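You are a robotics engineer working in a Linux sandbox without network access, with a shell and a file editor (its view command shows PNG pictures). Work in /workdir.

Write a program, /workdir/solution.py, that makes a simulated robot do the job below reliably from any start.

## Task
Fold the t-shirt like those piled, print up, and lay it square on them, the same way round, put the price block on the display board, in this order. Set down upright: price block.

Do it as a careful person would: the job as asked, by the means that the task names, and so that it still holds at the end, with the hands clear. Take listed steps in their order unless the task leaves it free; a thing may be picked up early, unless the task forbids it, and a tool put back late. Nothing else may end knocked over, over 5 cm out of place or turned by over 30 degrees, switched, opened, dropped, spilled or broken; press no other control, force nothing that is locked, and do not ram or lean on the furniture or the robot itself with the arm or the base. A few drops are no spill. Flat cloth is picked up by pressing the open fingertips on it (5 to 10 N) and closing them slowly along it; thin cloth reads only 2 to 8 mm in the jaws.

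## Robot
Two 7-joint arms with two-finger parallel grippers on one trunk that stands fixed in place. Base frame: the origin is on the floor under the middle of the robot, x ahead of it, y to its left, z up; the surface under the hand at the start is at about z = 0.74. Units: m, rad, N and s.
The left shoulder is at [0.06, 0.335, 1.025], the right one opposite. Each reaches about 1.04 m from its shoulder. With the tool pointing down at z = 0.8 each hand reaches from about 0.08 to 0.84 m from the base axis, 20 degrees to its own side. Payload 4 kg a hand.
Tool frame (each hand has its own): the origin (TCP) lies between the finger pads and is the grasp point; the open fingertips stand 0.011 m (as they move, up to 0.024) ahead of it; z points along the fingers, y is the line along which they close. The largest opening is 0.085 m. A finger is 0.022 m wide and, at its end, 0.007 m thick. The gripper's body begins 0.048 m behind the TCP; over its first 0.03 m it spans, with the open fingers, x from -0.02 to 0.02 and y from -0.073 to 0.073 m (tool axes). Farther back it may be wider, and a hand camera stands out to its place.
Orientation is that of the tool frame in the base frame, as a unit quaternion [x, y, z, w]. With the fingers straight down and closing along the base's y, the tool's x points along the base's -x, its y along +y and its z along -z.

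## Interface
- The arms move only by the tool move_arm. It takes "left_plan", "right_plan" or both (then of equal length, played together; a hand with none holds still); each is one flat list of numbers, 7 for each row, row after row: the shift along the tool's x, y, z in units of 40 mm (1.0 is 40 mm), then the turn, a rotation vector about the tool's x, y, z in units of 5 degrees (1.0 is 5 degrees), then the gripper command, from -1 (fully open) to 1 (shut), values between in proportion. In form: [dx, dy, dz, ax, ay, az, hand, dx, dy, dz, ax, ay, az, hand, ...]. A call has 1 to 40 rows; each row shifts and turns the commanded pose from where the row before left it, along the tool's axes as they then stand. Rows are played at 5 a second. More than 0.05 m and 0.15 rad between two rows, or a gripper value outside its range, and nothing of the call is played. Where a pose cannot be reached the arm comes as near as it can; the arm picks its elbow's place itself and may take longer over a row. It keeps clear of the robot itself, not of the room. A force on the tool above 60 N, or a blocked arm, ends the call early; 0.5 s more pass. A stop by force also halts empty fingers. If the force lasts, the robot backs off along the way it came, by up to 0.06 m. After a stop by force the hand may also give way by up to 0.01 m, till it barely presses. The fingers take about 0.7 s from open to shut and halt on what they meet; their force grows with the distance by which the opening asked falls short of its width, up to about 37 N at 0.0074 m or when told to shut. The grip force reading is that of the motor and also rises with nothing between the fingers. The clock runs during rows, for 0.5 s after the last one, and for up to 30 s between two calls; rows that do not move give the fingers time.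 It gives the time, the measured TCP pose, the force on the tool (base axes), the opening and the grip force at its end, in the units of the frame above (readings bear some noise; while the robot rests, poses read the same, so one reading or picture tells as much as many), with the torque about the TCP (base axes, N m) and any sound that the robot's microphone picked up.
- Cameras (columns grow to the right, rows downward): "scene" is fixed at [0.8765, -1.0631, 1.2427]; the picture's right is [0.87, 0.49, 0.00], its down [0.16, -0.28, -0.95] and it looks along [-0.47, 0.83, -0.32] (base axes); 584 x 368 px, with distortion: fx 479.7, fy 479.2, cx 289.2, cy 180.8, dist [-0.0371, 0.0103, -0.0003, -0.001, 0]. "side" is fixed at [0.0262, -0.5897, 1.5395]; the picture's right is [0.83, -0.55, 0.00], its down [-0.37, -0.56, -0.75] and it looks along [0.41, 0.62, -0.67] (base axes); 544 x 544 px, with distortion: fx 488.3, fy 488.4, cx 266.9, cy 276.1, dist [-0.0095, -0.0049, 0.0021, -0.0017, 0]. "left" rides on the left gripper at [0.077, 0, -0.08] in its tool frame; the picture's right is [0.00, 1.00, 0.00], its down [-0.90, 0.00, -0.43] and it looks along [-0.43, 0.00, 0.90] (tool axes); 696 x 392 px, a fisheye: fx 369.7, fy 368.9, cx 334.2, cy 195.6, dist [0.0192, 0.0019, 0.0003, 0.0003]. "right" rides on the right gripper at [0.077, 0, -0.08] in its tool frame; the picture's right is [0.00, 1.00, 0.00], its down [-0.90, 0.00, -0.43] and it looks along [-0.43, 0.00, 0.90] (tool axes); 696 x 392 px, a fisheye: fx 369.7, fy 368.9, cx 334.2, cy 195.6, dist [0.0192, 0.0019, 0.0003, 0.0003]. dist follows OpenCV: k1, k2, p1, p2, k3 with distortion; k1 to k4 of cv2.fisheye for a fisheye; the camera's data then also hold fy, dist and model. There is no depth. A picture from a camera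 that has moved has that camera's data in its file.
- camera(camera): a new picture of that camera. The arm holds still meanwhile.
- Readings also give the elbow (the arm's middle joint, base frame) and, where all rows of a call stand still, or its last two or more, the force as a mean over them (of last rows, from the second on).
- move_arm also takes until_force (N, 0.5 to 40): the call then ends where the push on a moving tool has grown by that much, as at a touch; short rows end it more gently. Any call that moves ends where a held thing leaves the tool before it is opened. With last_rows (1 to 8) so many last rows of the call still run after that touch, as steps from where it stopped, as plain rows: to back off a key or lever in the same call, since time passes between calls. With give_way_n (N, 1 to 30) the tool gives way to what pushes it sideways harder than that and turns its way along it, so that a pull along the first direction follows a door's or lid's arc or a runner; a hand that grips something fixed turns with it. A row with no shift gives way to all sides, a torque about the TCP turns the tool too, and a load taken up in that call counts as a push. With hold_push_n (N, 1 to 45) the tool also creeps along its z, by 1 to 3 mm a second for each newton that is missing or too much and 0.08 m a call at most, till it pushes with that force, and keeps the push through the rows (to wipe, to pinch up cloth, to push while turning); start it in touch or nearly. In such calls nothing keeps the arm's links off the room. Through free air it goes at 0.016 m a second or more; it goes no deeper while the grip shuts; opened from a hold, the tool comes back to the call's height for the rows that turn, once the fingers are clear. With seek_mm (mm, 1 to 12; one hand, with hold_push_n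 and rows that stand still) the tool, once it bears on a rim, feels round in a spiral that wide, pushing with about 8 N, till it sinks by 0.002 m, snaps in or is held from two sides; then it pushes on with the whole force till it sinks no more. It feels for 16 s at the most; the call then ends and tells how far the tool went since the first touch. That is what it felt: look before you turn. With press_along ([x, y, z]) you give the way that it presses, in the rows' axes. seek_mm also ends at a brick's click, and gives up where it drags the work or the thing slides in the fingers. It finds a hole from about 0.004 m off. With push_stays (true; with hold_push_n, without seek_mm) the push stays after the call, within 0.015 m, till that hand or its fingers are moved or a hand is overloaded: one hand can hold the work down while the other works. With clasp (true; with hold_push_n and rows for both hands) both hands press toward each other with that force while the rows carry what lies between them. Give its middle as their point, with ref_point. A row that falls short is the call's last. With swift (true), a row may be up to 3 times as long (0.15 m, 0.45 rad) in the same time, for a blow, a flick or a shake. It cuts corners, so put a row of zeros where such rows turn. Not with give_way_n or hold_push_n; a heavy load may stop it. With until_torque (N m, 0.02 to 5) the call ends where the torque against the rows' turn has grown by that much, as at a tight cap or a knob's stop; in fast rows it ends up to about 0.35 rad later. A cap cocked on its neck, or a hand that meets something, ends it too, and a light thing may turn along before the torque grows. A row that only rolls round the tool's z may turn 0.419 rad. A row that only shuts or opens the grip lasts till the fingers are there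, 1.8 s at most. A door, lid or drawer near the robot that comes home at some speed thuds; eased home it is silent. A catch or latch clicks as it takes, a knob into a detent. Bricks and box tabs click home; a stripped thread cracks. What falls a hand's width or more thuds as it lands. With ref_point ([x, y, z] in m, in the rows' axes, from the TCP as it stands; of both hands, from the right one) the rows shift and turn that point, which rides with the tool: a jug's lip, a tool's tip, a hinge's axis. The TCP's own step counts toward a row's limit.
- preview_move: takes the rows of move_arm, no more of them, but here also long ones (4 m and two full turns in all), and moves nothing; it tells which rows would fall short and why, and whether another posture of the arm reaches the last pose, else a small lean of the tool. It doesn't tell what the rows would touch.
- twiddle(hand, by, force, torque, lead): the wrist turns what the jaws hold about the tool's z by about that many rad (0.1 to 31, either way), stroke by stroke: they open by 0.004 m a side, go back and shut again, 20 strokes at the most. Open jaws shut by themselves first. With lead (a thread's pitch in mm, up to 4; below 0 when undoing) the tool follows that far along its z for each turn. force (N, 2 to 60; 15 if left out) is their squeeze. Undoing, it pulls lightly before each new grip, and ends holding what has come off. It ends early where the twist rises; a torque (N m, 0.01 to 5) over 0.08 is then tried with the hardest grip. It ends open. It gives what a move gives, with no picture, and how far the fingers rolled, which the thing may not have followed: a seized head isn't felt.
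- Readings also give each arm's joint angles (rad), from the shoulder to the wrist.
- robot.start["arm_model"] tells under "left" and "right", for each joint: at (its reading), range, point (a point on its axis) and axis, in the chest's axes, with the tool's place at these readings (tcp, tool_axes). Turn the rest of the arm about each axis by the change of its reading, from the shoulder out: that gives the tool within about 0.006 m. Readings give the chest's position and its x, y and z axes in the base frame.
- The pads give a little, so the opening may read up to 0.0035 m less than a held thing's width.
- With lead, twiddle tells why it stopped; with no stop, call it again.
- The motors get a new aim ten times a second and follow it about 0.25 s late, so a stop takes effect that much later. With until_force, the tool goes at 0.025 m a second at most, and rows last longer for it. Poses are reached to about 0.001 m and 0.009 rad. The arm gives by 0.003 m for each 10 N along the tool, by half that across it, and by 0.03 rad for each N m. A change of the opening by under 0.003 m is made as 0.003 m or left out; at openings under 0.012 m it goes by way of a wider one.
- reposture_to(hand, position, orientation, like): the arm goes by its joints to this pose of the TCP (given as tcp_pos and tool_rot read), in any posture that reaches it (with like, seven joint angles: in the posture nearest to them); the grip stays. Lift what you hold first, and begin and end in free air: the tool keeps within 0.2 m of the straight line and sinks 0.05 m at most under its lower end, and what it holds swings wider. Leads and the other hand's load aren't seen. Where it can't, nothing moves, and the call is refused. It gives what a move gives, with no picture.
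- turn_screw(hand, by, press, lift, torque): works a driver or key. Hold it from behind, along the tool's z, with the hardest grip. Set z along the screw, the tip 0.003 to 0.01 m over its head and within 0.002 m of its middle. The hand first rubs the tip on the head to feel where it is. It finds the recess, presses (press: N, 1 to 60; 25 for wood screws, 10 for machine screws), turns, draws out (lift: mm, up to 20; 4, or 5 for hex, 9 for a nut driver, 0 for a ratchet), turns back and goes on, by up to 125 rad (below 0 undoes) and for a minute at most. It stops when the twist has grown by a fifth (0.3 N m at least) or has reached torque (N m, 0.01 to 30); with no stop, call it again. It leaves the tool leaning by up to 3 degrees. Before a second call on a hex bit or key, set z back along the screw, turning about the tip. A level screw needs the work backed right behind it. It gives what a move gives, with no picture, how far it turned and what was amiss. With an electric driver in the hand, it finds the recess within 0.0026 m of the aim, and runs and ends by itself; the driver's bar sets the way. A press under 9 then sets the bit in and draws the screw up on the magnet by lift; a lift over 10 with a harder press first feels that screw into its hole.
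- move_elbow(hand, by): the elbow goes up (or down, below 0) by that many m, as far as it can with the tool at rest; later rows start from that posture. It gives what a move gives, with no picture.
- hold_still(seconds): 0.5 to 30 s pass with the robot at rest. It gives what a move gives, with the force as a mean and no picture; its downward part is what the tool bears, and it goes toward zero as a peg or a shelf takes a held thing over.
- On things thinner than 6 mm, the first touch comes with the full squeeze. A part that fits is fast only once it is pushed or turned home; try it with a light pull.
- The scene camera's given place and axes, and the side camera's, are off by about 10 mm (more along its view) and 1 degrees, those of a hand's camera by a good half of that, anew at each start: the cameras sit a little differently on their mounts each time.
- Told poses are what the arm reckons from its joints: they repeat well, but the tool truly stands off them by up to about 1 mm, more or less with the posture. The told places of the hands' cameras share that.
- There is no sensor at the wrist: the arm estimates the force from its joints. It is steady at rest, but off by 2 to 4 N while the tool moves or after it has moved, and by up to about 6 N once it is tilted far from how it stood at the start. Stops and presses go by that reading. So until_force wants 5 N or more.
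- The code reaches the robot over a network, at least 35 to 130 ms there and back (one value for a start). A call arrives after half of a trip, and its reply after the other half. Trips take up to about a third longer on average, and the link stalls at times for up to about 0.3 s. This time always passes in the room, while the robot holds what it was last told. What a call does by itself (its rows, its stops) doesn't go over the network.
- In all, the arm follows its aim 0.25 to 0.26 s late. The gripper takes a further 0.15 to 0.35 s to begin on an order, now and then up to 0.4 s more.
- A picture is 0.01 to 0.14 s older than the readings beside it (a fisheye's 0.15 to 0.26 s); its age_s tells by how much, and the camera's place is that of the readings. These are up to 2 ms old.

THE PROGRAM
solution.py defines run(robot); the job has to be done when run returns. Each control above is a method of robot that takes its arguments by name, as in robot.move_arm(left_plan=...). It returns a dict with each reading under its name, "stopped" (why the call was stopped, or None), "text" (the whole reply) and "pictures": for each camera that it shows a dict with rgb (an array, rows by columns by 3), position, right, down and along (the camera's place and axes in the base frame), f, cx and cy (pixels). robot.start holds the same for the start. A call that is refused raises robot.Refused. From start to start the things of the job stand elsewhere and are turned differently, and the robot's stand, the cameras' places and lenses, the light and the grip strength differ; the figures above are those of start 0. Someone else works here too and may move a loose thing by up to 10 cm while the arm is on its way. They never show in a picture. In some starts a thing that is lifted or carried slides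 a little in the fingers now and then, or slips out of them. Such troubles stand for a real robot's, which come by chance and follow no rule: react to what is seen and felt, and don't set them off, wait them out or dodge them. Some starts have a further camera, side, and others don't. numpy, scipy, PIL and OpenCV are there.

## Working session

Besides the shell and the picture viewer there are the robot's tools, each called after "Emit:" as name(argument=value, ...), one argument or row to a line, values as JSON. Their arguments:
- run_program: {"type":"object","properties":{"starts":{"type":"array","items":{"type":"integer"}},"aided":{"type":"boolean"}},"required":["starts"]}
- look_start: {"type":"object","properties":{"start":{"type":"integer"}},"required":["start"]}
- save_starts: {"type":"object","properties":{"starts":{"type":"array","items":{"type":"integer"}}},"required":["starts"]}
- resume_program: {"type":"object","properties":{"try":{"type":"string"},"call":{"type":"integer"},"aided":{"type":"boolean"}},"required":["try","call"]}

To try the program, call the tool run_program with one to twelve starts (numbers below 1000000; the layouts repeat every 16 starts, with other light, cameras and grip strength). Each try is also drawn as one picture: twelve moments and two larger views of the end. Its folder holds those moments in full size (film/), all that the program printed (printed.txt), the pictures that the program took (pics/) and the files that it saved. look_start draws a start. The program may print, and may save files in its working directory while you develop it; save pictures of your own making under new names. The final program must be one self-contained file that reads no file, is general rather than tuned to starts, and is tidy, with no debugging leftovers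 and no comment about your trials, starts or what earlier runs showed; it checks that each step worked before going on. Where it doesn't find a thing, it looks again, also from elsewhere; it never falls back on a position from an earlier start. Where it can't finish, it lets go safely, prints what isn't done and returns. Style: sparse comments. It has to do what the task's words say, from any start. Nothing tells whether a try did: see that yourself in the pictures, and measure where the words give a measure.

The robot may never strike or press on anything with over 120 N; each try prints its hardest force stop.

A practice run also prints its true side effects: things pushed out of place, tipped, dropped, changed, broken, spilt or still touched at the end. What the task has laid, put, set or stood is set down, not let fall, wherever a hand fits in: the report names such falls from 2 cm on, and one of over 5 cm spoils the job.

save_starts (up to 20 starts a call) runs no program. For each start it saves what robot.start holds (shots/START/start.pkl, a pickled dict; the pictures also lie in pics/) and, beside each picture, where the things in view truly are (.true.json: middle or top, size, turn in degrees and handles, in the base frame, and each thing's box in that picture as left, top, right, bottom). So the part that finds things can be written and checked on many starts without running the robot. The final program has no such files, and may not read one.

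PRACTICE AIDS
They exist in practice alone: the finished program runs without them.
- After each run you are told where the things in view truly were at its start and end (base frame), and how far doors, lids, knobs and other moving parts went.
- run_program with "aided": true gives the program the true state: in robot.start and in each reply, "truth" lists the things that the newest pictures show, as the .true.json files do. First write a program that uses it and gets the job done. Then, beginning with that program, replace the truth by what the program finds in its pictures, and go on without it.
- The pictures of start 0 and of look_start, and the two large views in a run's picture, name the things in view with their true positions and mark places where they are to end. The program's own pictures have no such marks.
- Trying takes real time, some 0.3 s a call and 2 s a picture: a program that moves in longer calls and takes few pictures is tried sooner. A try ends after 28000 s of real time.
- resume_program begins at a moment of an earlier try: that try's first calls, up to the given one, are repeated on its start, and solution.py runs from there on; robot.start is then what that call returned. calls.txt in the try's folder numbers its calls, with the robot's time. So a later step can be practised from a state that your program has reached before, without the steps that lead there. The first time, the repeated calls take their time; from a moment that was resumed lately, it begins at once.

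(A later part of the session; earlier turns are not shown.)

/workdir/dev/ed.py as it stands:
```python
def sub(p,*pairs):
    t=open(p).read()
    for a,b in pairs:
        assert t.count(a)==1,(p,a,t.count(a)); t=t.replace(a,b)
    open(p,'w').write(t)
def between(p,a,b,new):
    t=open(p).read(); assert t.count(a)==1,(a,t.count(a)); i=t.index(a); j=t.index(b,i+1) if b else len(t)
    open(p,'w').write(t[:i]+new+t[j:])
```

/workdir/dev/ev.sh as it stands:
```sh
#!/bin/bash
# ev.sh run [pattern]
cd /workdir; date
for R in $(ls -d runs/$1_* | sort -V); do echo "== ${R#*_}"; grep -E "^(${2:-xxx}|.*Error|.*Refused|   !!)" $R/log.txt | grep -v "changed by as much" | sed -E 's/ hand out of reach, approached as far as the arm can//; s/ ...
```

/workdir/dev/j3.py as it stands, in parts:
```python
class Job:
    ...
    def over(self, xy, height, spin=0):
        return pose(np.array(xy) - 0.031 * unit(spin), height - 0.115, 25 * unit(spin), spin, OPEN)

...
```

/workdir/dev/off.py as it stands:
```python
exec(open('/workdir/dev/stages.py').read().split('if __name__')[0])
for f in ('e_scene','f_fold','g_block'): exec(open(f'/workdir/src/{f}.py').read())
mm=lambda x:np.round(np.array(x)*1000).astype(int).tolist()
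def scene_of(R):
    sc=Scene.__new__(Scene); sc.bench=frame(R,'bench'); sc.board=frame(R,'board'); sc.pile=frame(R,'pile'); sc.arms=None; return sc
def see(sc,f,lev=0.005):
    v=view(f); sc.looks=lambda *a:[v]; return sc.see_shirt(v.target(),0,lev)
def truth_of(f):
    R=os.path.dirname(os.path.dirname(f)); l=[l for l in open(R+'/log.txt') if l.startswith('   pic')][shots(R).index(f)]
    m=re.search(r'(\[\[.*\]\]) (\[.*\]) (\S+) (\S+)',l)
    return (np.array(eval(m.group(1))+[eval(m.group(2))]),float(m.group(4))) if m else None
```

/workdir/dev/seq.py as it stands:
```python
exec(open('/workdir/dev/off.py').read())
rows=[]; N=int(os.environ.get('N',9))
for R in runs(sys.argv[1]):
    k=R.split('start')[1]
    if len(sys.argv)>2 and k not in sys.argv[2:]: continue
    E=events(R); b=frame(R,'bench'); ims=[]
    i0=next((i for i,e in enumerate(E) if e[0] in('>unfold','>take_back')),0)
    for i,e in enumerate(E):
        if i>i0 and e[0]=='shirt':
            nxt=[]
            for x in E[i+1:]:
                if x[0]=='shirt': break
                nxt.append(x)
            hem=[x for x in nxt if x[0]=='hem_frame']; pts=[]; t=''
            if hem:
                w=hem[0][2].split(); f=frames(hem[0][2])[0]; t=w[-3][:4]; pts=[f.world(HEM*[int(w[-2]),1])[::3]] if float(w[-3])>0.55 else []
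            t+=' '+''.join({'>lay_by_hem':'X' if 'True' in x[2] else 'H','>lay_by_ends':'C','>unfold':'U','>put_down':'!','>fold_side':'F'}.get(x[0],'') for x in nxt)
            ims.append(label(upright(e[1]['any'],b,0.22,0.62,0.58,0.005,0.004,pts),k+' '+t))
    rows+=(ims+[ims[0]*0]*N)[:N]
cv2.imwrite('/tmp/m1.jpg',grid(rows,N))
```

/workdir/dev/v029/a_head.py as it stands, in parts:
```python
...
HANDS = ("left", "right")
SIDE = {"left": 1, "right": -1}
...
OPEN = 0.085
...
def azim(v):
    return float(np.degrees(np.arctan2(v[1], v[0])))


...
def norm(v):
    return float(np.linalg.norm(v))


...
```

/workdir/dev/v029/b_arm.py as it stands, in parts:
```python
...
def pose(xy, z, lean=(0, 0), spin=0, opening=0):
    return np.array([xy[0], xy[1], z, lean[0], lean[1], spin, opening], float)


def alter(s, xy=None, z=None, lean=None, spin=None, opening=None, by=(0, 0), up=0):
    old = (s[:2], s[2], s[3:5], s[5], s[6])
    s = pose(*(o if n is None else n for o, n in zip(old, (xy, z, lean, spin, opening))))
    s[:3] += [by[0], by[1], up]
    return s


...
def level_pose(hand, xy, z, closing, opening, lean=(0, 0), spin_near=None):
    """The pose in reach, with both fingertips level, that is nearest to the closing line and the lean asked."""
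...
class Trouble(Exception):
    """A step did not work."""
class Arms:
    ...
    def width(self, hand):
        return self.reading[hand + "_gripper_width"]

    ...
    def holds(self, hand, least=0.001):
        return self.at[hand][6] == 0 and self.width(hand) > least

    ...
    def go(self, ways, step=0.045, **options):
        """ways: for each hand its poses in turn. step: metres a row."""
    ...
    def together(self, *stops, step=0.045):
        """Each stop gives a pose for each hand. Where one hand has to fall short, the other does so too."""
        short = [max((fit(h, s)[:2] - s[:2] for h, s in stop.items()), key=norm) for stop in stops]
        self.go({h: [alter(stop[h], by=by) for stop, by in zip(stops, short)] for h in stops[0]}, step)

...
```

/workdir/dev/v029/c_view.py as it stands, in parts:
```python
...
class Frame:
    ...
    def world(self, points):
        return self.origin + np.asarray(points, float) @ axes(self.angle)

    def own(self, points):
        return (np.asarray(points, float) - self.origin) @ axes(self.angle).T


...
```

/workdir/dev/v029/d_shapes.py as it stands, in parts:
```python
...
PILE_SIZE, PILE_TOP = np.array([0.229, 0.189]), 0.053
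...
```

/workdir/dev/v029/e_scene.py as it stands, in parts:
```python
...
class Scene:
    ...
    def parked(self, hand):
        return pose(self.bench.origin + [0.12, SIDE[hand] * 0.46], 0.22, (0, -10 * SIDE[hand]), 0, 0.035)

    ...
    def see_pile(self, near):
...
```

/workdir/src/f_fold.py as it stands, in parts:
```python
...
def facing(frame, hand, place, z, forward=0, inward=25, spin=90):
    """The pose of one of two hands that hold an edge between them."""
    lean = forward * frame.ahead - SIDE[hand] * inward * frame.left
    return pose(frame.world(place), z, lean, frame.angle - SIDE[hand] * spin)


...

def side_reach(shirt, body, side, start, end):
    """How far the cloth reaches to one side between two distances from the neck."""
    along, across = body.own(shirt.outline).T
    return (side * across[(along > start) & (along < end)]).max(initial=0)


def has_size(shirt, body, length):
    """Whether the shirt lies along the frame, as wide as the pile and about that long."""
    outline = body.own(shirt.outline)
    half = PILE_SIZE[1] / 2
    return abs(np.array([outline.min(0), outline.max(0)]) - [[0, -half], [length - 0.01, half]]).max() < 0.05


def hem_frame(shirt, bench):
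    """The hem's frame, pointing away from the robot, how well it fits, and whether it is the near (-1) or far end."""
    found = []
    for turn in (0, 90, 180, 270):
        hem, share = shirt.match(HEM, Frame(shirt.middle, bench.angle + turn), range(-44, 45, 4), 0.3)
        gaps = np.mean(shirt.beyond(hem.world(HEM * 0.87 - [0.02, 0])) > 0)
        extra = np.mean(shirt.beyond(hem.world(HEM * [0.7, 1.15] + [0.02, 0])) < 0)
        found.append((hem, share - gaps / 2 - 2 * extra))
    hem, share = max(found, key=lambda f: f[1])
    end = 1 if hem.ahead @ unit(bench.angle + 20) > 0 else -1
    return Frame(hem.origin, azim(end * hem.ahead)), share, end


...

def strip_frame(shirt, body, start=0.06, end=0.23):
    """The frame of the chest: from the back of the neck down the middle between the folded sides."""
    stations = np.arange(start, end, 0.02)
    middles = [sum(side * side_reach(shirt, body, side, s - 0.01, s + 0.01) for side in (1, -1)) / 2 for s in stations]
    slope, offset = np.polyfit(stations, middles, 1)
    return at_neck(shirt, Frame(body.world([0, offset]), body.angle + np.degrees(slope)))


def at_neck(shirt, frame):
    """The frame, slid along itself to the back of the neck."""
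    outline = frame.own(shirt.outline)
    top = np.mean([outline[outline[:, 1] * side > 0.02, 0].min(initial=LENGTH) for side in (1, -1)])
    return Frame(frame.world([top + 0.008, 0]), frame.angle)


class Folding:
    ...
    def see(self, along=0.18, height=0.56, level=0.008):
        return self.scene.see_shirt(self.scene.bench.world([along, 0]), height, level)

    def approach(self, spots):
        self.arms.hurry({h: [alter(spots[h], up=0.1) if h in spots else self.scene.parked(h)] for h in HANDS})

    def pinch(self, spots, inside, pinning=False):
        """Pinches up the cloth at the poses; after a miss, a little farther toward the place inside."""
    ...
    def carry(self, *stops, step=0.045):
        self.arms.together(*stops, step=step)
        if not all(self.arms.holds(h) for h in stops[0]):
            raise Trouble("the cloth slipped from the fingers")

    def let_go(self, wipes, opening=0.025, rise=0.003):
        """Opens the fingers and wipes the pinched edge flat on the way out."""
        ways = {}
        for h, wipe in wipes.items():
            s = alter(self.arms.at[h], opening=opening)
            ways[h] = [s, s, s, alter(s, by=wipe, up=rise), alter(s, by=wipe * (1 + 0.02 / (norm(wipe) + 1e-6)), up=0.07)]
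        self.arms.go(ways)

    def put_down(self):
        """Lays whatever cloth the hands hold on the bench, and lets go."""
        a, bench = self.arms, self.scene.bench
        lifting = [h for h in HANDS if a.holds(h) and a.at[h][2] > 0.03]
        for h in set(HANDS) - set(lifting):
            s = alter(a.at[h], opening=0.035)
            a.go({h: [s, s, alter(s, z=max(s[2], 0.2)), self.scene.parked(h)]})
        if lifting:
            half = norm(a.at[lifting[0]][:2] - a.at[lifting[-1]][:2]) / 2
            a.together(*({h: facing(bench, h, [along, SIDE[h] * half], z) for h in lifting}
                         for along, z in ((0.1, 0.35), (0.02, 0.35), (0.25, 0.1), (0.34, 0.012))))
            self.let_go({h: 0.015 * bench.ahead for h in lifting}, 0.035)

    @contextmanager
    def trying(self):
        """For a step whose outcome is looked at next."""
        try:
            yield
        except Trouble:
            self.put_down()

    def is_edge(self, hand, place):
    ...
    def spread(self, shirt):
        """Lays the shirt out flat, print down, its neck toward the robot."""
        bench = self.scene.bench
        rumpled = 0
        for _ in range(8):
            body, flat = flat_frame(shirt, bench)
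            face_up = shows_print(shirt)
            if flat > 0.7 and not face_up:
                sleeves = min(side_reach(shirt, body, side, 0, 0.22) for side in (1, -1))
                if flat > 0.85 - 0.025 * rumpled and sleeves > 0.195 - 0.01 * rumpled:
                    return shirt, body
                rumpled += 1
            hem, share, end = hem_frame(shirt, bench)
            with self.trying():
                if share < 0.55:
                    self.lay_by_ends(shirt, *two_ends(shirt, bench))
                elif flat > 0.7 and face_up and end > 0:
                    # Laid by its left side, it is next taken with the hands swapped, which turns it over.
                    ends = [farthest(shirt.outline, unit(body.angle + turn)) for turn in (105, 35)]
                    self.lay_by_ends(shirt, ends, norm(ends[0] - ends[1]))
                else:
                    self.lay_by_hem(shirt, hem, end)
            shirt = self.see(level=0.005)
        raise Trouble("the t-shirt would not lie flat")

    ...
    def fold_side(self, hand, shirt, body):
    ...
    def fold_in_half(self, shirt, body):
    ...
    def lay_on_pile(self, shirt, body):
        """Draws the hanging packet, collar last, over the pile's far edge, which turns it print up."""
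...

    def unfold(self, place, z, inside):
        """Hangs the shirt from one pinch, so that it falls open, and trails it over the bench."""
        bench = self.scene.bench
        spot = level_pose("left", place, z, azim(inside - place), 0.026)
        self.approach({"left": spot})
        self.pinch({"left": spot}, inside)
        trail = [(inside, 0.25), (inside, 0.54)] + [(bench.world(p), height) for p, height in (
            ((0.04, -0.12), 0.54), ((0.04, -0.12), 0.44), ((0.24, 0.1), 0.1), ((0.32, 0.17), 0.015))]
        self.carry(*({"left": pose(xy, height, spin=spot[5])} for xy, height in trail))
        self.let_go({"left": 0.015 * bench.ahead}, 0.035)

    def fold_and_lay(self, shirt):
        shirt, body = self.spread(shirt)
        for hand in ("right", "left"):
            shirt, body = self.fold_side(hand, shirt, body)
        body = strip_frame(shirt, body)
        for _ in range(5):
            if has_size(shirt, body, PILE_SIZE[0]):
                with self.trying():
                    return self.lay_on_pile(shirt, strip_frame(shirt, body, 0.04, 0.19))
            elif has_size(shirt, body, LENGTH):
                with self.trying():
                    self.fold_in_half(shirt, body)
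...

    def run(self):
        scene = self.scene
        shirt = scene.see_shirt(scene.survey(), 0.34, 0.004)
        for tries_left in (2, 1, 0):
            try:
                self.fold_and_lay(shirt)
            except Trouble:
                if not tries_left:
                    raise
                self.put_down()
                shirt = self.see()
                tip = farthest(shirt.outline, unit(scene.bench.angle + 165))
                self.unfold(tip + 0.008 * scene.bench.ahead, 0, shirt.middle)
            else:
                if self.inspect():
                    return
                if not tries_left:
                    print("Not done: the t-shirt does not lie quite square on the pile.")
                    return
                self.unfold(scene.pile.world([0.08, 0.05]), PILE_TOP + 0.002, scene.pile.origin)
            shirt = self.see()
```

Emit:
run_program(
  starts=[32,33,34,35,36,37,38,39,40,41,42,44],
  aided=true,
)

```text
start 32: the program ran to its end; ended at 631 s after 201 calls; force stops 0; side effects: none; picture: runs/030_start32/film.png
truly, at the start (base frame, m): yellow t-shirt middle [0.53, -0.367, 0.772], its own corners (two of the hem, then the upper outer ends) [[0.456, -0.396, 0.741], [0.523, -0.366, 0.741], [0.608, -0.445, 0.741], [0.454, -0.311, 0.741]], the middle of its top edge [0.617, -0.363, 0.745], 20% lying open; price block middle [0.403, 0.467, 0.758], turned -84.0 degrees; display board top [0.376, 0.209, 0.752], turned -74.0 degrees; folded yellow t-shirt middle [0.534, 0.253, 0.783], turned -73.0 degrees; folded yellow t-shirt middle [0.536, 0.256, 0.762], turned -74.0 degrees; display board middle [0.501, 0.245, 0.746], turned -74.0 degrees
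truly, at the end (base frame, m): yellow t-shirt middle [0.584, -0.218, 0.745], its own corners (two of the hem, then the upper outer ends) [[0.561, -0.425, 0.741], [0.796, -0.352, 0.741], [0.689, -0.024, 0.751], [0.382, -0.216, 0.741]], the middle of its top edge [0.51, -0.04, 0.742], 89% lying open; price block middle [0.403, 0.467, 0.758], turned -84.0 degrees; display board top [0.376, 0.209, 0.752], turned -74.0 degrees; folded yellow t-shirt middle [0.534, 0.253, 0.783], turned -73.0 degrees; folded yellow t-shirt middle [0.536, 0.257, 0.762], turned -74.0 degrees; display board middle [0.501, 0.245, 0.746], turned -74.0 degrees

start 33: the program ran to its end; ended at 336 s after 135 calls; force stops 0; side effects: none; picture: runs/030_start33/film.png
truly, at the start (base frame, m): yellow t-shirt middle [0.639, -0.446, 0.772], its own corners (two of the hem, then the upper outer ends) [[0.561, -0.434, 0.741], [0.633, -0.441, 0.741], [0.666, -0.553, 0.741], [0.602, -0.359, 0.741]], the middle of its top edge [0.716, -0.487, 0.745], 21% lying open; price block middle [0.585, 0.312, 0.758], turned -87.0 degrees; display board top [0.515, 0.114, 0.752], turned -88.0 degrees; folded yellow t-shirt middle [0.679, 0.118, 0.783], turned -87.0 degrees; display board middle [0.645, 0.119, 0.746], turned -88.0 degrees; folded yellow t-shirt middle [0.681, 0.121, 0.762], turned -89.0 degrees
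truly, at the end (base frame, m): yellow t-shirt middle [0.666, 0.114, 0.807], its own corners (two of the hem, then the upper outer ends) [[0.749, 0.171, 0.798], [0.731, 0.071, 0.799], [0.725, 0.153, 0.809], [0.725, 0.082, 0.8]], the middle of its top edge [0.788, 0.131, 0.795], 30% lying open; price block middle [0.515, 0.115, 0.77], turned -88.0 degrees; display board top [0.515, 0.114, 0.752], turned -88.0 degrees; folded yellow t-shirt middle [0.678, 0.118, 0.783], turned -87.0 degrees; display board middle [0.645, 0.119, 0.746], turned -88.0 degrees; folded yellow t-shirt middle [0.681, 0.121, 0.762], turned -89.0 degrees

start 34: the program ran to its end; ended at 257 s after 105 calls; force stops 0; side effects: none; picture: runs/030_start34/film.png
truly, at the start (base frame, m): yellow t-shirt middle [0.652, -0.438, 0.772], its own corners (two of the hem, then the upper outer ends) [[0.573, -0.447, 0.741], [0.645, -0.435, 0.741], [0.707, -0.534, 0.741], [0.592, -0.365, 0.741]], the middle of its top edge [0.737, -0.456, 0.745], 21% lying open; price block middle [0.511, 0.403, 0.758], turned -84.0 degrees; display board top [0.46, 0.152, 0.752], turned -87.0 degrees; folded yellow t-shirt middle [0.624, 0.158, 0.783], turned -86.0 degrees; folded yellow t-shirt middle [0.626, 0.161, 0.762], turned -88.0 degrees; display board middle [0.59, 0.158, 0.746], turned -87.0 degrees
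truly, at the end (base frame, m): yellow t-shirt middle [0.635, 0.18, 0.807], its own corners (two of the hem, then the upper outer ends) [[0.744, 0.164, 0.793], [0.692, 0.1, 0.799], [0.666, 0.244, 0.803], [0.768, 0.241, 0.746]], the middle of its top edge [0.737, 0.162, 0.801], 26% lying open; price block middle [0.458, 0.152, 0.77], turned -87.0 degrees; display board top [0.46, 0.152, 0.752], turned -87.0 degrees; folded yellow t-shirt middle [0.623, 0.158, 0.783], turned -86.0 degrees; display board middle [0.59, 0.158, 0.746], turned -87.0 degrees; folded yellow t-shirt middle [0.626, 0.161, 0.762], turned -88.0 degrees

start 35: the program ran to its end; ended at 288 s after 112 calls; force stops 0; side effects: none; picture: runs/030_start35/film.png
truly, at the start (base frame, m): yellow t-shirt middle [0.681, -0.469, 0.772], its own corners (two of the hem, then the upper outer ends) [[0.604, -0.449, 0.741], [0.676, -0.463, 0.741], [0.697, -0.578, 0.741], [0.652, -0.379, 0.741]], the middle of its top edge [0.754, -0.516, 0.745], 21% lying open; price block middle [0.519, 0.378, 0.758], turned -63.0 degrees; display board top [0.461, 0.207, 0.752], turned -97.0 degrees; folded yellow t-shirt middle [0.623, 0.185, 0.783], turned -96.0 degrees; display board middle [0.59, 0.191, 0.746], turned -97.0 degrees; folded yellow t-shirt middle [0.626, 0.188, 0.762], turned -98.0 degrees
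truly, at the end (base frame, m): yellow t-shirt middle [0.559, -0.257, 0.742], its own corners (two of the hem, then the upper outer ends) [[0.409, -0.029, 0.742], [0.727, -0.048, 0.757], [0.785, -0.344, 0.756], [0.366, -0.363, 0.679]], the middle of its top edge [0.555, -0.444, 0.743], 90% lying open; price block middle [0.519, 0.378, 0.758], turned -63.0 degrees; display board top [0.461, 0.207, 0.752], turned -97.0 degrees; folded yellow t-shirt middle [0.623, 0.185, 0.783], turned -96.0 degrees; folded yellow t-shirt middle [0.626, 0.188, 0.762], turned -98.0 degrees; display board middle [0.59, 0.191, 0.746], turned -97.0 degrees

start 36: the program ran to its end; ended at 566 s after 177 calls; force stops 0; side effects: none; picture: runs/030_start36/film.png
truly, at the start (base frame, m): yellow t-shirt middle [0.443, -0.579, 0.772], its own corners (two of the hem, then the upper outer ends) [[0.364, -0.569, 0.741], [0.437, -0.575, 0.741], [0.473, -0.685, 0.741], [0.403, -0.494, 0.741]], the middle of its top edge [0.521, -0.618, 0.745], 21% lying open; price block middle [0.411, 0.31, 0.758], turned -92.0 degrees; display board top [0.377, 0.084, 0.752], turned -88.0 degrees; folded yellow t-shirt middle [0.54, 0.087, 0.783], turned -88.0 degrees; folded yellow t-shirt middle [0.543, 0.09, 0.762], turned -89.0 degrees; display board middle [0.507, 0.088, 0.746], turned -88.0 degrees
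truly, at the end (base frame, m): yellow t-shirt middle [0.565, -0.331, 0.746], its own corners (two of the hem, then the upper outer ends) [[0.603, -0.479, 0.743], [0.787, -0.411, 0.742], [0.709, -0.123, 0.745], [0.368, -0.379, 0.743]], the middle of its top edge [0.462, -0.172, 0.742], 88% lying open; price block middle [0.411, 0.31, 0.758], turned -92.0 degrees; display board top [0.377, 0.084, 0.752], turned -88.0 degrees; folded yellow t-shirt middle [0.542, 0.088, 0.783], turned -88.0 degrees; folded yellow t-shirt middle [0.544, 0.091, 0.762], turned -89.0 degrees; display board middle [0.507, 0.088, 0.746], turned -88.0 degrees

start 37: the program ran to its end; ended at 224 s after 103 calls; force stops 0; side effects: none; picture: runs/030_start37/film.png
truly, at the start (base frame, m): yellow t-shirt middle [0.505, -0.268, 0.772], its own corners (two of the hem, then the upper outer ends) [[0.426, -0.275, 0.741], [0.498, -0.265, 0.741], [0.557, -0.365, 0.741], [0.448, -0.193, 0.741]], the middle of its top edge [0.589, -0.289, 0.745], 21% lying open; price block middle [0.472, 0.503, 0.758], turned -101.0 degrees; display board top [0.426, 0.291, 0.752], turned -88.0 degrees; folded yellow t-shirt middle [0.589, 0.295, 0.783], turned -87.0 degrees; display board middle [0.556, 0.296, 0.746], turned -88.0 degrees; folded yellow t-shirt middle [0.592, 0.299, 0.762], turned -88.0 degrees
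truly, at the end (base frame, m): yellow t-shirt middle [0.586, -0.128, 0.745], its own corners (two of the hem, then the upper outer ends) [[0.585, -0.317, 0.742], [0.792, -0.258, 0.742], [0.761, 0.02, 0.756], [0.32, -0.123, 0.751]], the middle of its top edge [0.513, 0.054, 0.742], 91% lying open; price block middle [0.472, 0.503, 0.758], turned -101.0 degrees; display board top [0.426, 0.291, 0.752], turned -88.0 degrees

start 38: the program ran to its end; ended at 236 s after 101 calls; force stops 0; side effects: none; picture: runs/030_start38/film.png
truly, at the start (base frame, m): yellow t-shirt middle [0.707, -0.388, 0.772], its own corners (two of the hem, then the upper outer ends) [[0.63, -0.367, 0.741], [0.701, -0.383, 0.741], [0.722, -0.497, 0.741], [0.679, -0.298, 0.741]], the middle of its top edge [0.779, -0.436, 0.745], 20% lying open; price block middle [0.599, 0.504, 0.758], turned -114.0 degrees; display board top [0.57, 0.258, 0.752], turned -95.0 degrees; folded yellow t-shirt middle [0.732, 0.241, 0.783], turned -95.0 degrees; display board middle [0.699, 0.246, 0.746], turned -95.0 degrees; folded yellow t-shirt middle [0.735, 0.243, 0.762], turned -96.0 degrees
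truly, at the end (base frame, m): yellow t-shirt middle [0.727, 0.272, 0.8], its own corners (two of the hem, then the upper outer ends) [[0.764, 0.343, 0.754], [0.852, 0.231, 0.79], [0.836, 0.136, 0.759], [0.786, 0.26, 0.798]], the middle of its top edge [0.82, 0.337, 0.776], 33% lying open; price block middle [0.569, 0.256, 0.77], turned -95.0 degrees; display board top [0.57, 0.258, 0.752], turned -95.0 degrees; folded yellow t-shirt middle [0.732, 0.241, 0.783], turned -95.0 degrees; display board middle [0.699, 0.246, 0.746], turned -95.0 degrees; folded yellow t-shirt middle [0.735, 0.243, 0.762], turned -96.0 degrees

start 39: the program ran to its end; ended at 254 s after 101 calls; force stops 0; side effects: none; picture: runs/030_start39/film.png
truly, at the start (base frame, m): yellow t-shirt middle [0.389, -0.446, 0.772], its own corners (two of the hem, then the upper outer ends) [[0.313, -0.467, 0.741], [0.382, -0.444, 0.741], [0.458, -0.532, 0.741], [0.32, -0.382, 0.741]], the middle of its top edge [0.476, -0.451, 0.745], 21% lying open; price block middle [0.358, 0.454, 0.758], turned -83.0 degrees; display board top [0.311, 0.197, 0.752], turned -93.0 degrees; folded yellow t-shirt middle [0.474, 0.187, 0.783], turned -92.0 degrees; folded yellow t-shirt middle [0.477, 0.19, 0.762], turned -94.0 degrees; display board middle [0.441, 0.191, 0.746], turned -93.0 degrees
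truly, at the end (base frame, m): yellow t-shirt middle [0.587, -0.237, 0.744], its own corners (two of the hem, then the upper outer ends) [[0.546, -0.503, 0.75], [0.801, -0.368, 0.75], [0.714, -0.06, 0.757], [0.363, -0.237, 0.741]], the middle of its top edge [0.507, -0.061, 0.742], 92% lying open; price block middle [0.358, 0.454, 0.758], turned -83.0 degrees; display board top [0.311, 0.197, 0.752], turned -93.0 degrees

start 40: the program ran to its end; ended at 567 s after 218 calls; force stops 0; side effects: none; picture: runs/030_start40/film.png
truly, at the start (base frame, m): yellow t-shirt middle [0.563, -0.428, 0.772], its own corners (two of the hem, then the upper outer ends) [[0.484, -0.43, 0.741], [0.557, -0.425, 0.741], [0.609, -0.529, 0.741], [0.511, -0.35, 0.741]], the middle of its top edge [0.647, -0.454, 0.745], 20% lying open; price block middle [0.456, 0.411, 0.758], turned -96.0 degrees; display board top [0.423, 0.177, 0.752], turned -83.0 degrees; folded yellow t-shirt middle [0.585, 0.196, 0.783], turned -82.0 degrees; folded yellow t-shirt middle [0.587, 0.2, 0.762], turned -83.0 degrees; display board middle [0.552, 0.194, 0.746], turned -83.0 degrees
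truly, at the end (base frame, m): yellow t-shirt middle [0.566, 0.193, 0.807], its own corners (two of the hem, then the upper outer ends) [[0.669, 0.235, 0.799], [0.665, 0.189, 0.805], [0.598, 0.244, 0.807], [0.593, 0.152, 0.802]], the middle of its top edge [0.676, 0.209, 0.801], 24% lying open; price block middle [0.423, 0.178, 0.77], turned -83.0 degrees; display board top [0.423, 0.177, 0.752], turned -83.0 degrees; folded yellow t-shirt middle [0.586, 0.197, 0.783], turned -82.0 degrees; display board middle [0.552, 0.194, 0.746], turned -83.0 degrees; folded yellow t-shirt middle [0.588, 0.2, 0.762], turned -83.0 degrees

start 41: the program ran to its end; ended at 323 s after 130 calls; force stops 0; side effects: none; picture: runs/030_start41/film.png
truly, at the start (base frame, m): yellow t-shirt middle [0.601, -0.461, 0.772], its own corners (two of the hem, then the upper outer ends) [[0.522, -0.471, 0.741], [0.594, -0.458, 0.741], [0.656, -0.556, 0.741], [0.541, -0.388, 0.741]], the middle of its top edge [0.686, -0.479, 0.745], 20% lying open; price block middle [0.585, 0.46, 0.758], turned -72.0 degrees; display board top [0.532, 0.229, 0.752], turned -103.0 degrees; folded yellow t-shirt middle [0.691, 0.191, 0.783], turned -102.0 degrees; display board middle [0.659, 0.2, 0.746], turned -103.0 degrees; folded yellow t-shirt middle [0.694, 0.193, 0.762], turned -103.0 degrees
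truly, at the end (base frame, m): yellow t-shirt middle [0.69, 0.192, 0.807], its own corners (two of the hem, then the upper outer ends) [[0.795, 0.202, 0.797], [0.784, 0.121, 0.799], [0.737, 0.237, 0.808], [0.719, 0.142, 0.816]], the middle of its top edge [0.8, 0.17, 0.798], 25% lying open; price block middle [0.535, 0.228, 0.77], turned -102.0 degrees; display board top [0.532, 0.229, 0.752], turned -103.0 degrees; folded yellow t-shirt middle [0.691, 0.191, 0.783], turned -102.0 degrees; display board middle [0.659, 0.2, 0.746], turned -103.0 degrees; folded yellow t-shirt middle [0.694, 0.193, 0.762], turned -103.0 degrees

start 42: the program ran to its end; ended at 279 s after 116 calls; force stops 1, the hardest at 60 N; side effects: none; picture: runs/030_start42/film.png
truly, at the start (base frame, m): yellow t-shirt middle [0.622, -0.396, 0.772], its own corners (two of the hem, then the upper outer ends) [[0.548, -0.37, 0.741], [0.618, -0.39, 0.741], [0.63, -0.506, 0.741], [0.601, -0.304, 0.741]], the middle of its top edge [0.691, -0.449, 0.745], 20% lying open; price block middle [0.481, 0.453, 0.758], turned -114.0 degrees; display board top [0.411, 0.251, 0.752], turned -99.0 degrees; folded yellow t-shirt middle [0.572, 0.224, 0.783], turned -98.0 degrees; folded yellow t-shirt middle [0.575, 0.226, 0.762], turned -100.0 degrees; display board middle [0.539, 0.231, 0.746], turned -99.0 degrees
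truly, at the end (base frame, m): yellow t-shirt middle [0.604, 0.263, 0.8], its own corners (two of the hem, then the upper outer ends) [[0.718, 0.271, 0.755], [0.637, 0.178, 0.799], [0.651, 0.294, 0.808], [0.73, 0.293, 0.75]], the middle of its top edge [0.694, 0.191, 0.802], 28% lying open; price block middle [0.481, 0.453, 0.758], turned -114.0 degrees; display board top [0.411, 0.251, 0.752], turned -99.0 degrees; folded yellow t-shirt middle [0.571, 0.224, 0.783], turned -98.0 degrees; folded yellow t-shirt middle [0.575, 0.226, 0.762], turned -100.0 degrees; display board middle [0.539, 0.231, 0.746], turned -99.0 degrees

start 44: the program ran to its end; ended at 488 s after 186 calls; force stops 0; side effects: none; picture: runs/030_start44/film.png
truly, at the start (base frame, m): yellow t-shirt middle [0.678, -0.338, 0.772], its own corners (two of the hem, then the upper outer ends) [[0.599, -0.327, 0.741], [0.672, -0.334, 0.741], [0.707, -0.445, 0.741], [0.639, -0.252, 0.741]], the middle of its top edge [0.756, -0.377, 0.745], 21% lying open; price block middle [0.588, 0.545, 0.758], turned -91.0 degrees; display board top [0.509, 0.3, 0.752], turned -93.0 degrees; folded yellow t-shirt middle [0.672, 0.289, 0.783], turned -92.0 degrees; display board middle [0.639, 0.293, 0.746], turned -93.0 degrees; folded yellow t-shirt middle [0.675, 0.292, 0.762], turned -94.0 degrees
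truly, at the end (base frame, m): yellow t-shirt middle [0.707, -0.119, 0.764], its own corners (two of the hem, then the upper outer ends) [[0.624, -0.216, 0.742], [0.777, -0.267, 0.744], [0.756, -0.191, 0.791], [0.736, -0.08, 0.741]], the middle of its top edge [0.686, 0.004, 0.759], 24% lying open; price block middle [0.588, 0.545, 0.758], turned -91.0 degrees; display board top [0.509, 0.3, 0.752], turned -93.0 degrees; folded yellow t-shirt middle [0.672, 0.289, 0.783], turned -92.0 degrees; display board middle [0.639, 0.293, 0.746], turned -93.0 degrees; folded yellow t-shirt middle [0.675, 0.292, 0.762], turned -94.0 degrees
```

```bash
cd /workdir; python3 dev/seq.py 030; dev/ev.sh 030 "Trouble in (go|pinch|spr|fold_s)|Not done" 70 | uniq -c | tr '\n' ' ' | sed 's/== /\n/g; s/  */ /g' | cut -c1-380
```

```text
 1 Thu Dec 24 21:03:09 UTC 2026 1 
start32 1 !! 98 right: row 1 [1.21, 1.147, 0.155, 0.628, 0.323, 1.087, -1.086 1 !! 125 right: row 11: joint 7 at its end ; short by 0.008 m and 0.0 1 !! 126 right: row 1 [1.213, 1.218, 0.136, 0.628, 0.525, 0.73, -0.98 1 !! 127 right: row 1: joint 7 at its end ; short by 0.009 m and 0.07 1 !! 128 right: row 1 [1.208, 1.223, 0.134, 0.62, 0.524, 0.728, -0.98 1 !! 129 right: row 1:
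start33 1 !! 25 left: row 3: the arm would meet the other arm; short by 0.026 1 !! 26 left: row 1: the arm would meet the other arm; short by 0.019 1 !! 27 left: row 1: the arm would meet the other arm; short by 0.019 1 !! 28 left: row 1: the arm would meet the other arm; short by 0.017 1 Trouble in go a hand did not get there 1 !! 123 stopped in left hand): the held thing left
start34 1 
start35 1 !! 29 left: row 8: the arm would meet the other arm; short by 0.075 1 !! 30 left: row 1 [1.457, 0.998, 0.939, 1.073, -0.764, 1.391, 1.21] 1 !! 31 left: row 2: the arm would meet the other arm; short by 0.063 1 !! 32 left: row 1 [1.45, 1.019, 0.93, 1.044, -0.768, 1.391, 1.19] [ 1 !! 33 left: row 2: the arm would meet the other arm; short by 0.059 1 !! 34 left: row 1 [1
start36 1 !! 149 right: row 11: joint 7 at its end ; short by 0.03 m and 0.24 1 !! 150 right: row 1 [1.112, 1.292, 0.159, 0.681, -0.288, 0.098, -1. 1 !! 151 right: row 1: joint 7 at its end ; short by 0.03 m and 0.244 1 !! 152 right: row 1 [1.112, 1.286, 0.154, 0.7, -0.284, 0.077, -1.31 1 !! 153 right: row 1: joint 7 at its end ; short by 0.03 m and 0.244 1 !! 154 right: row 1 
start37 1 !! 70 left: row 11: the arm would meet the other arm; short by 0.01 1 !! 72 right: row 1 [1.311, 1.204, 0.564, 0.761, 0.227, 0.768, -1.16 1 !! 73 right: row 1: joint 7 at its end ; short by 0.004 m and 0.017 1 !! 74 right: row 1 [1.265, 1.236, 0.431, 0.67, 0.394, 0.827, -1.236 1 !! 75 right: row 1: the arm would meet the other arm; short by 0.00 1 !! 76 right: row 1 [
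start38 1 
start39 1 !! 69 right: row 11: joint 7 at its end ; short by 0.023 m and 0.17 1 !! 70 right: row 1 [1.126, 1.239, 0.22, 0.618, -0.119, 0.421, -1.52 1 !! 71 right: row 1: joint 7 at its end ; short by 0.023 m and 0.192 1 !! 72 right: row 1 [1.126, 1.237, 0.223, 0.634, -0.122, 0.408, -1.5 1 !! 73 right: row 1: joint 7 at its end ; short by 0.023 m and 0.192 1 !! 74 right: row 1 [
start40 1 !! 114 left: row 3: the arm would meet the other arm; short by 0.01 1 !! 115 left: row 1 [0.874, 1.407, -1.702, 0.595, 1.567, 1.676, 0.18 1 !! 116 right: row 1 [0.874, 1.408, -1.702, 0.595, 1.567, 1.676, 0.1 1 !! 117 left: row 2: the arm would meet the other arm; short by 0.01 1 !! 118 left: row 1 [0.876, 1.255, -1.129, 0.635, 1.018, 1.47, 0.225 1 !! 119 right: row 1 
start41 1 !! 51 left: row 3: the arm would meet the other arm; short by 0.028 1 !! 53 left: row 1: the arm would meet the other arm; short by 0.023 1 
start42 1 !! 88 stopped in right hand): the force on the tool passed its limi 1 Trouble in go stopped in right hand): the force on the tool passed its 1 Not done: fold the t-shirt and lay it on the pile; put the price block 1 
start44 1 Trouble in spread the t-shirt would not lie flat 
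```

View /tmp/m1.jpg

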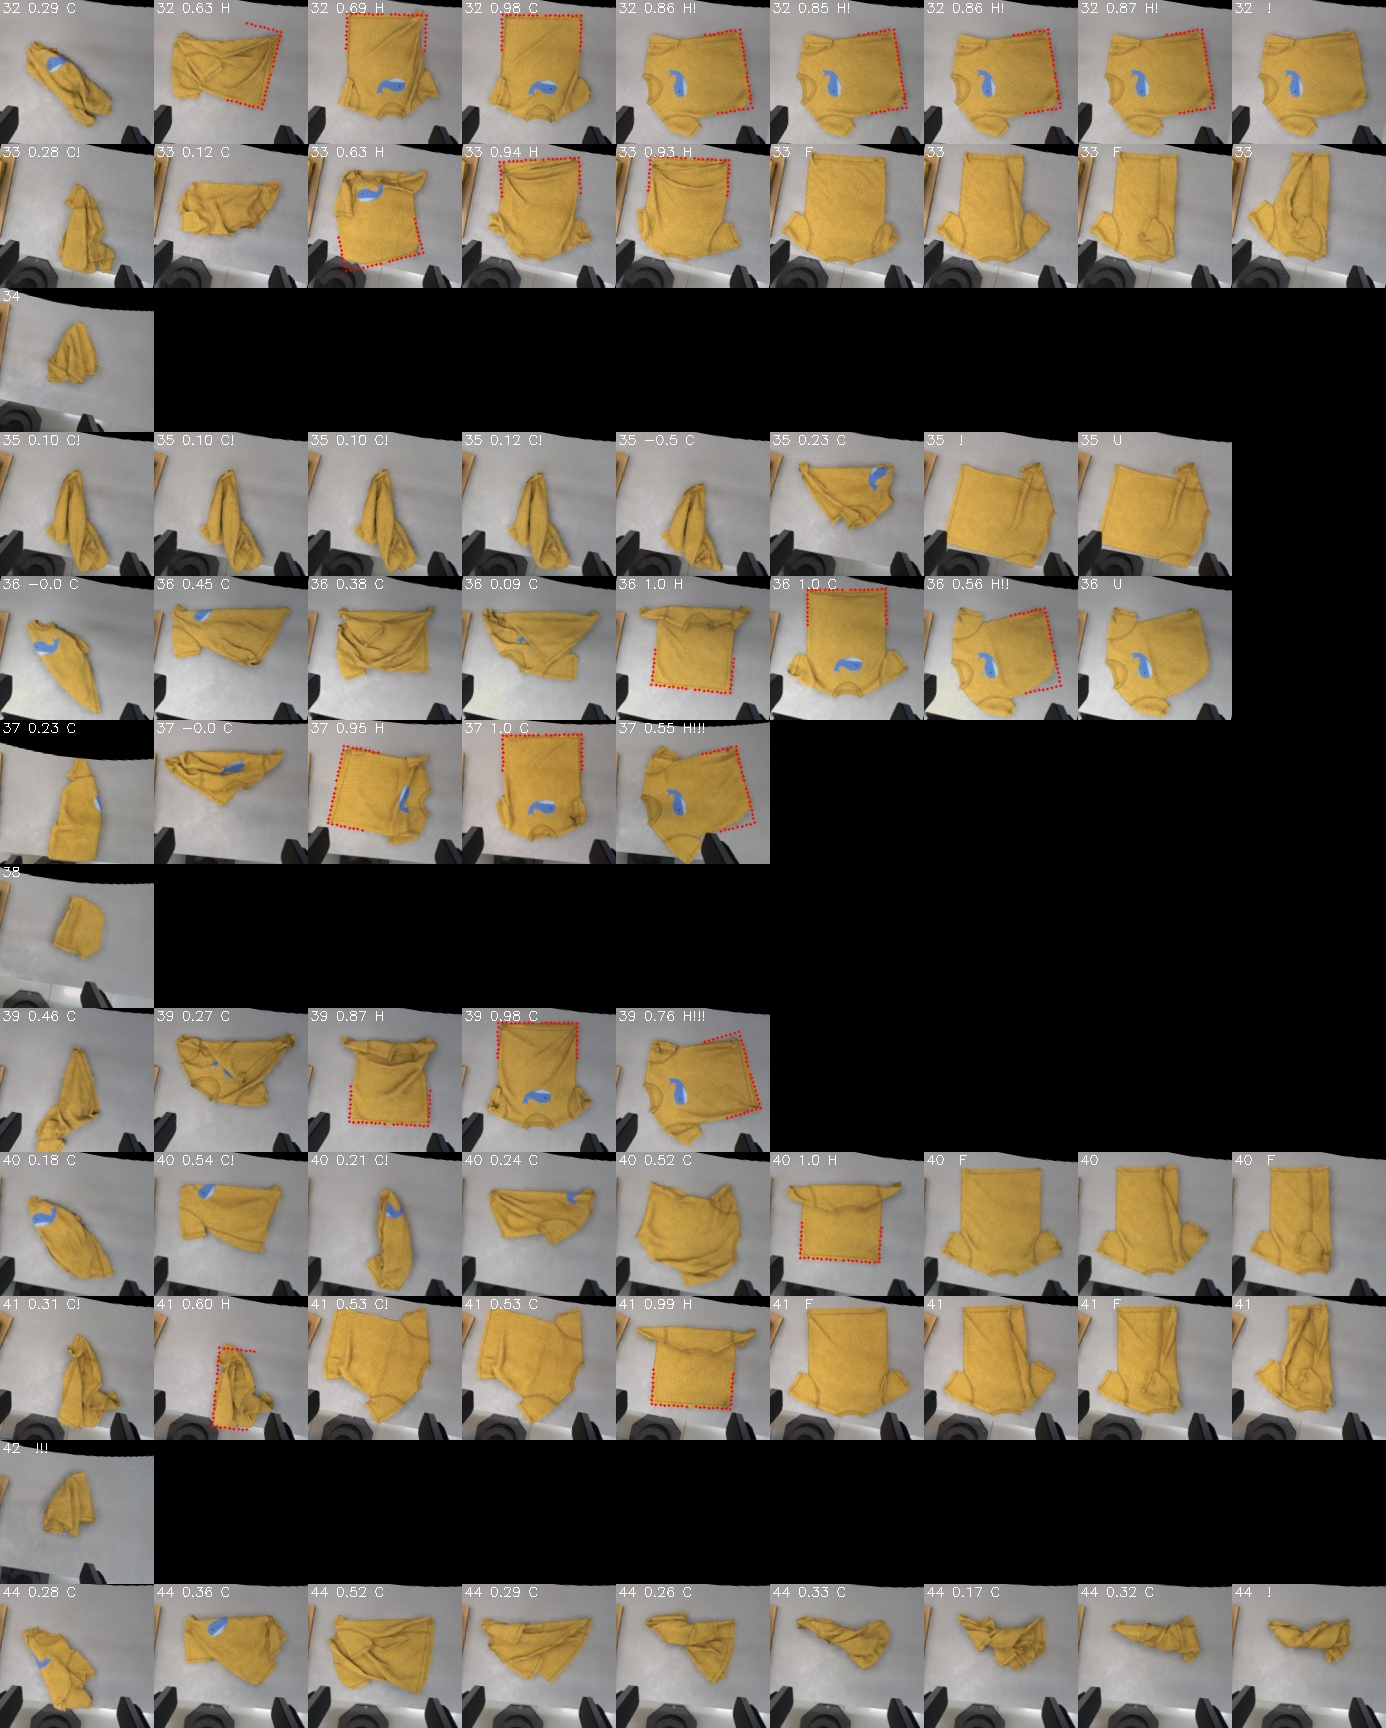

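```bash
cd /workdir && cat > /tmp/e.py <<'E'
import sys; sys.path.insert(0,'dev')
from ed import *
p='src/f_fold.py'
between(p,'def has_size(','def hem_frame(','')
sub(p,('''    for turn in (0, 90, 180, 270):
''','''    for turn in (0, 90, 180):  # A hem on the right is beyond the left arm.
'''),
('for _ in range(8):','for _ in range(10):'),
('it is next taken with the hands swapped, which turns it over.','it is next taken with the hands swapped.'))
between(p,'    def put_down(','    @contextmanager','''    def trail(self, hand):
        """Lets the shirt hang from one hand and trails it over the bench, toward that hand's side."""
        a, bench = self.arms, self.scene.bench
        way = ((0.06, -0.12, 0.56), (0.06, -0.12, 0.44), (0.25, 0.1, 0.1), (0.33, 0.17, 0.015))
        self.carry(*({hand: pose(bench.world([along, SIDE[hand] * across]), z, spin=a.at[hand][5])} for along, across, z in way))
        self.let_go({hand: 0.015 * bench.ahead}, 0.035)

    def put_down(self):
        """Lays whatever cloth the hands hold on the bench, and lets go."""
        a, bench = self.arms, self.scene.bench
        lifting = [h for h in HANDS if a.holds(h) and a.at[h][2] > 0.03]
        for h in HANDS:
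            if h not in lifting:
                s = alter(a.at[h], opening=max(a.at[h][6], min(a.width(h) + 0.03, OPEN)))
                a.go({h: [s, s, s, alter(s, z=max(s[2], 0.2)), self.scene.parked(h)]})
        if len(lifting) == 1:
            self.trail(*lifting)
        elif lifting:
            half = norm(a.at["left"][:2] - a.at["right"][:2]) / 2
            a.together(*({h: facing(bench, h, [along, side * half], z) for h, side in SIDE.items()}
                         for along, z in ((0.1, 0.4), (0.02, 0.4), (0.25, 0.1), (0.36, 0.012))))
            self.let_go({h: 0.015 * bench.ahead for h in HANDS}, 0.035)

''')
between(p,'    def unfold(','    def run(self):','''    def unfold(self, place, z, inside):
        """Lifts the shirt by one pinch, so that it falls open, and lays it on the bench."""
        spot = level_pose("left", place, z, azim(inside - place), 0.026)
        self.approach({"left": spot})
        self.pinch({"left": spot}, inside)
        self.carry(*({"left": pose(inside, height, spin=spot[5])} for height in (0.25, 0.54)))
        self.trail("left")

    def fold_and_lay(self, shirt):
        shirt, body = self.spread(shirt)
        for hand in ("right", "left"):
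            shirt, body = self.fold_side(hand, shirt, body)
        body = strip_frame(shirt, body, 0.06, 0.23)
        self.fold_in_half(shirt, body)
        self.scene.see_pile(self.scene.pile.origin)
        shirt = self.see(0.13, 0.4, 0.012)
        body = strip_frame(shirt, at_neck(shirt, body), 0.04, 0.19)
        if abs(np.ptp(body.own(shirt.outline), axis=0) - PILE_SIZE).max() > 0.05:
            raise Trouble("the t-shirt would not fold in half")
        self.lay_on_pile(shirt, body)

''')
sub(p,('start=0.06, end=0.23','start, end'))
E
python3 /tmp/e.py; dev/build.sh; for k in 33 34 35; do python3 dev/fake.py $k | grep -E 'take_back|END|Error|Not done' | tr '\n' ' '; echo; done
```

```text
>take_back END real 7 
>take_back END real 22 
>take_back END real 7 
```

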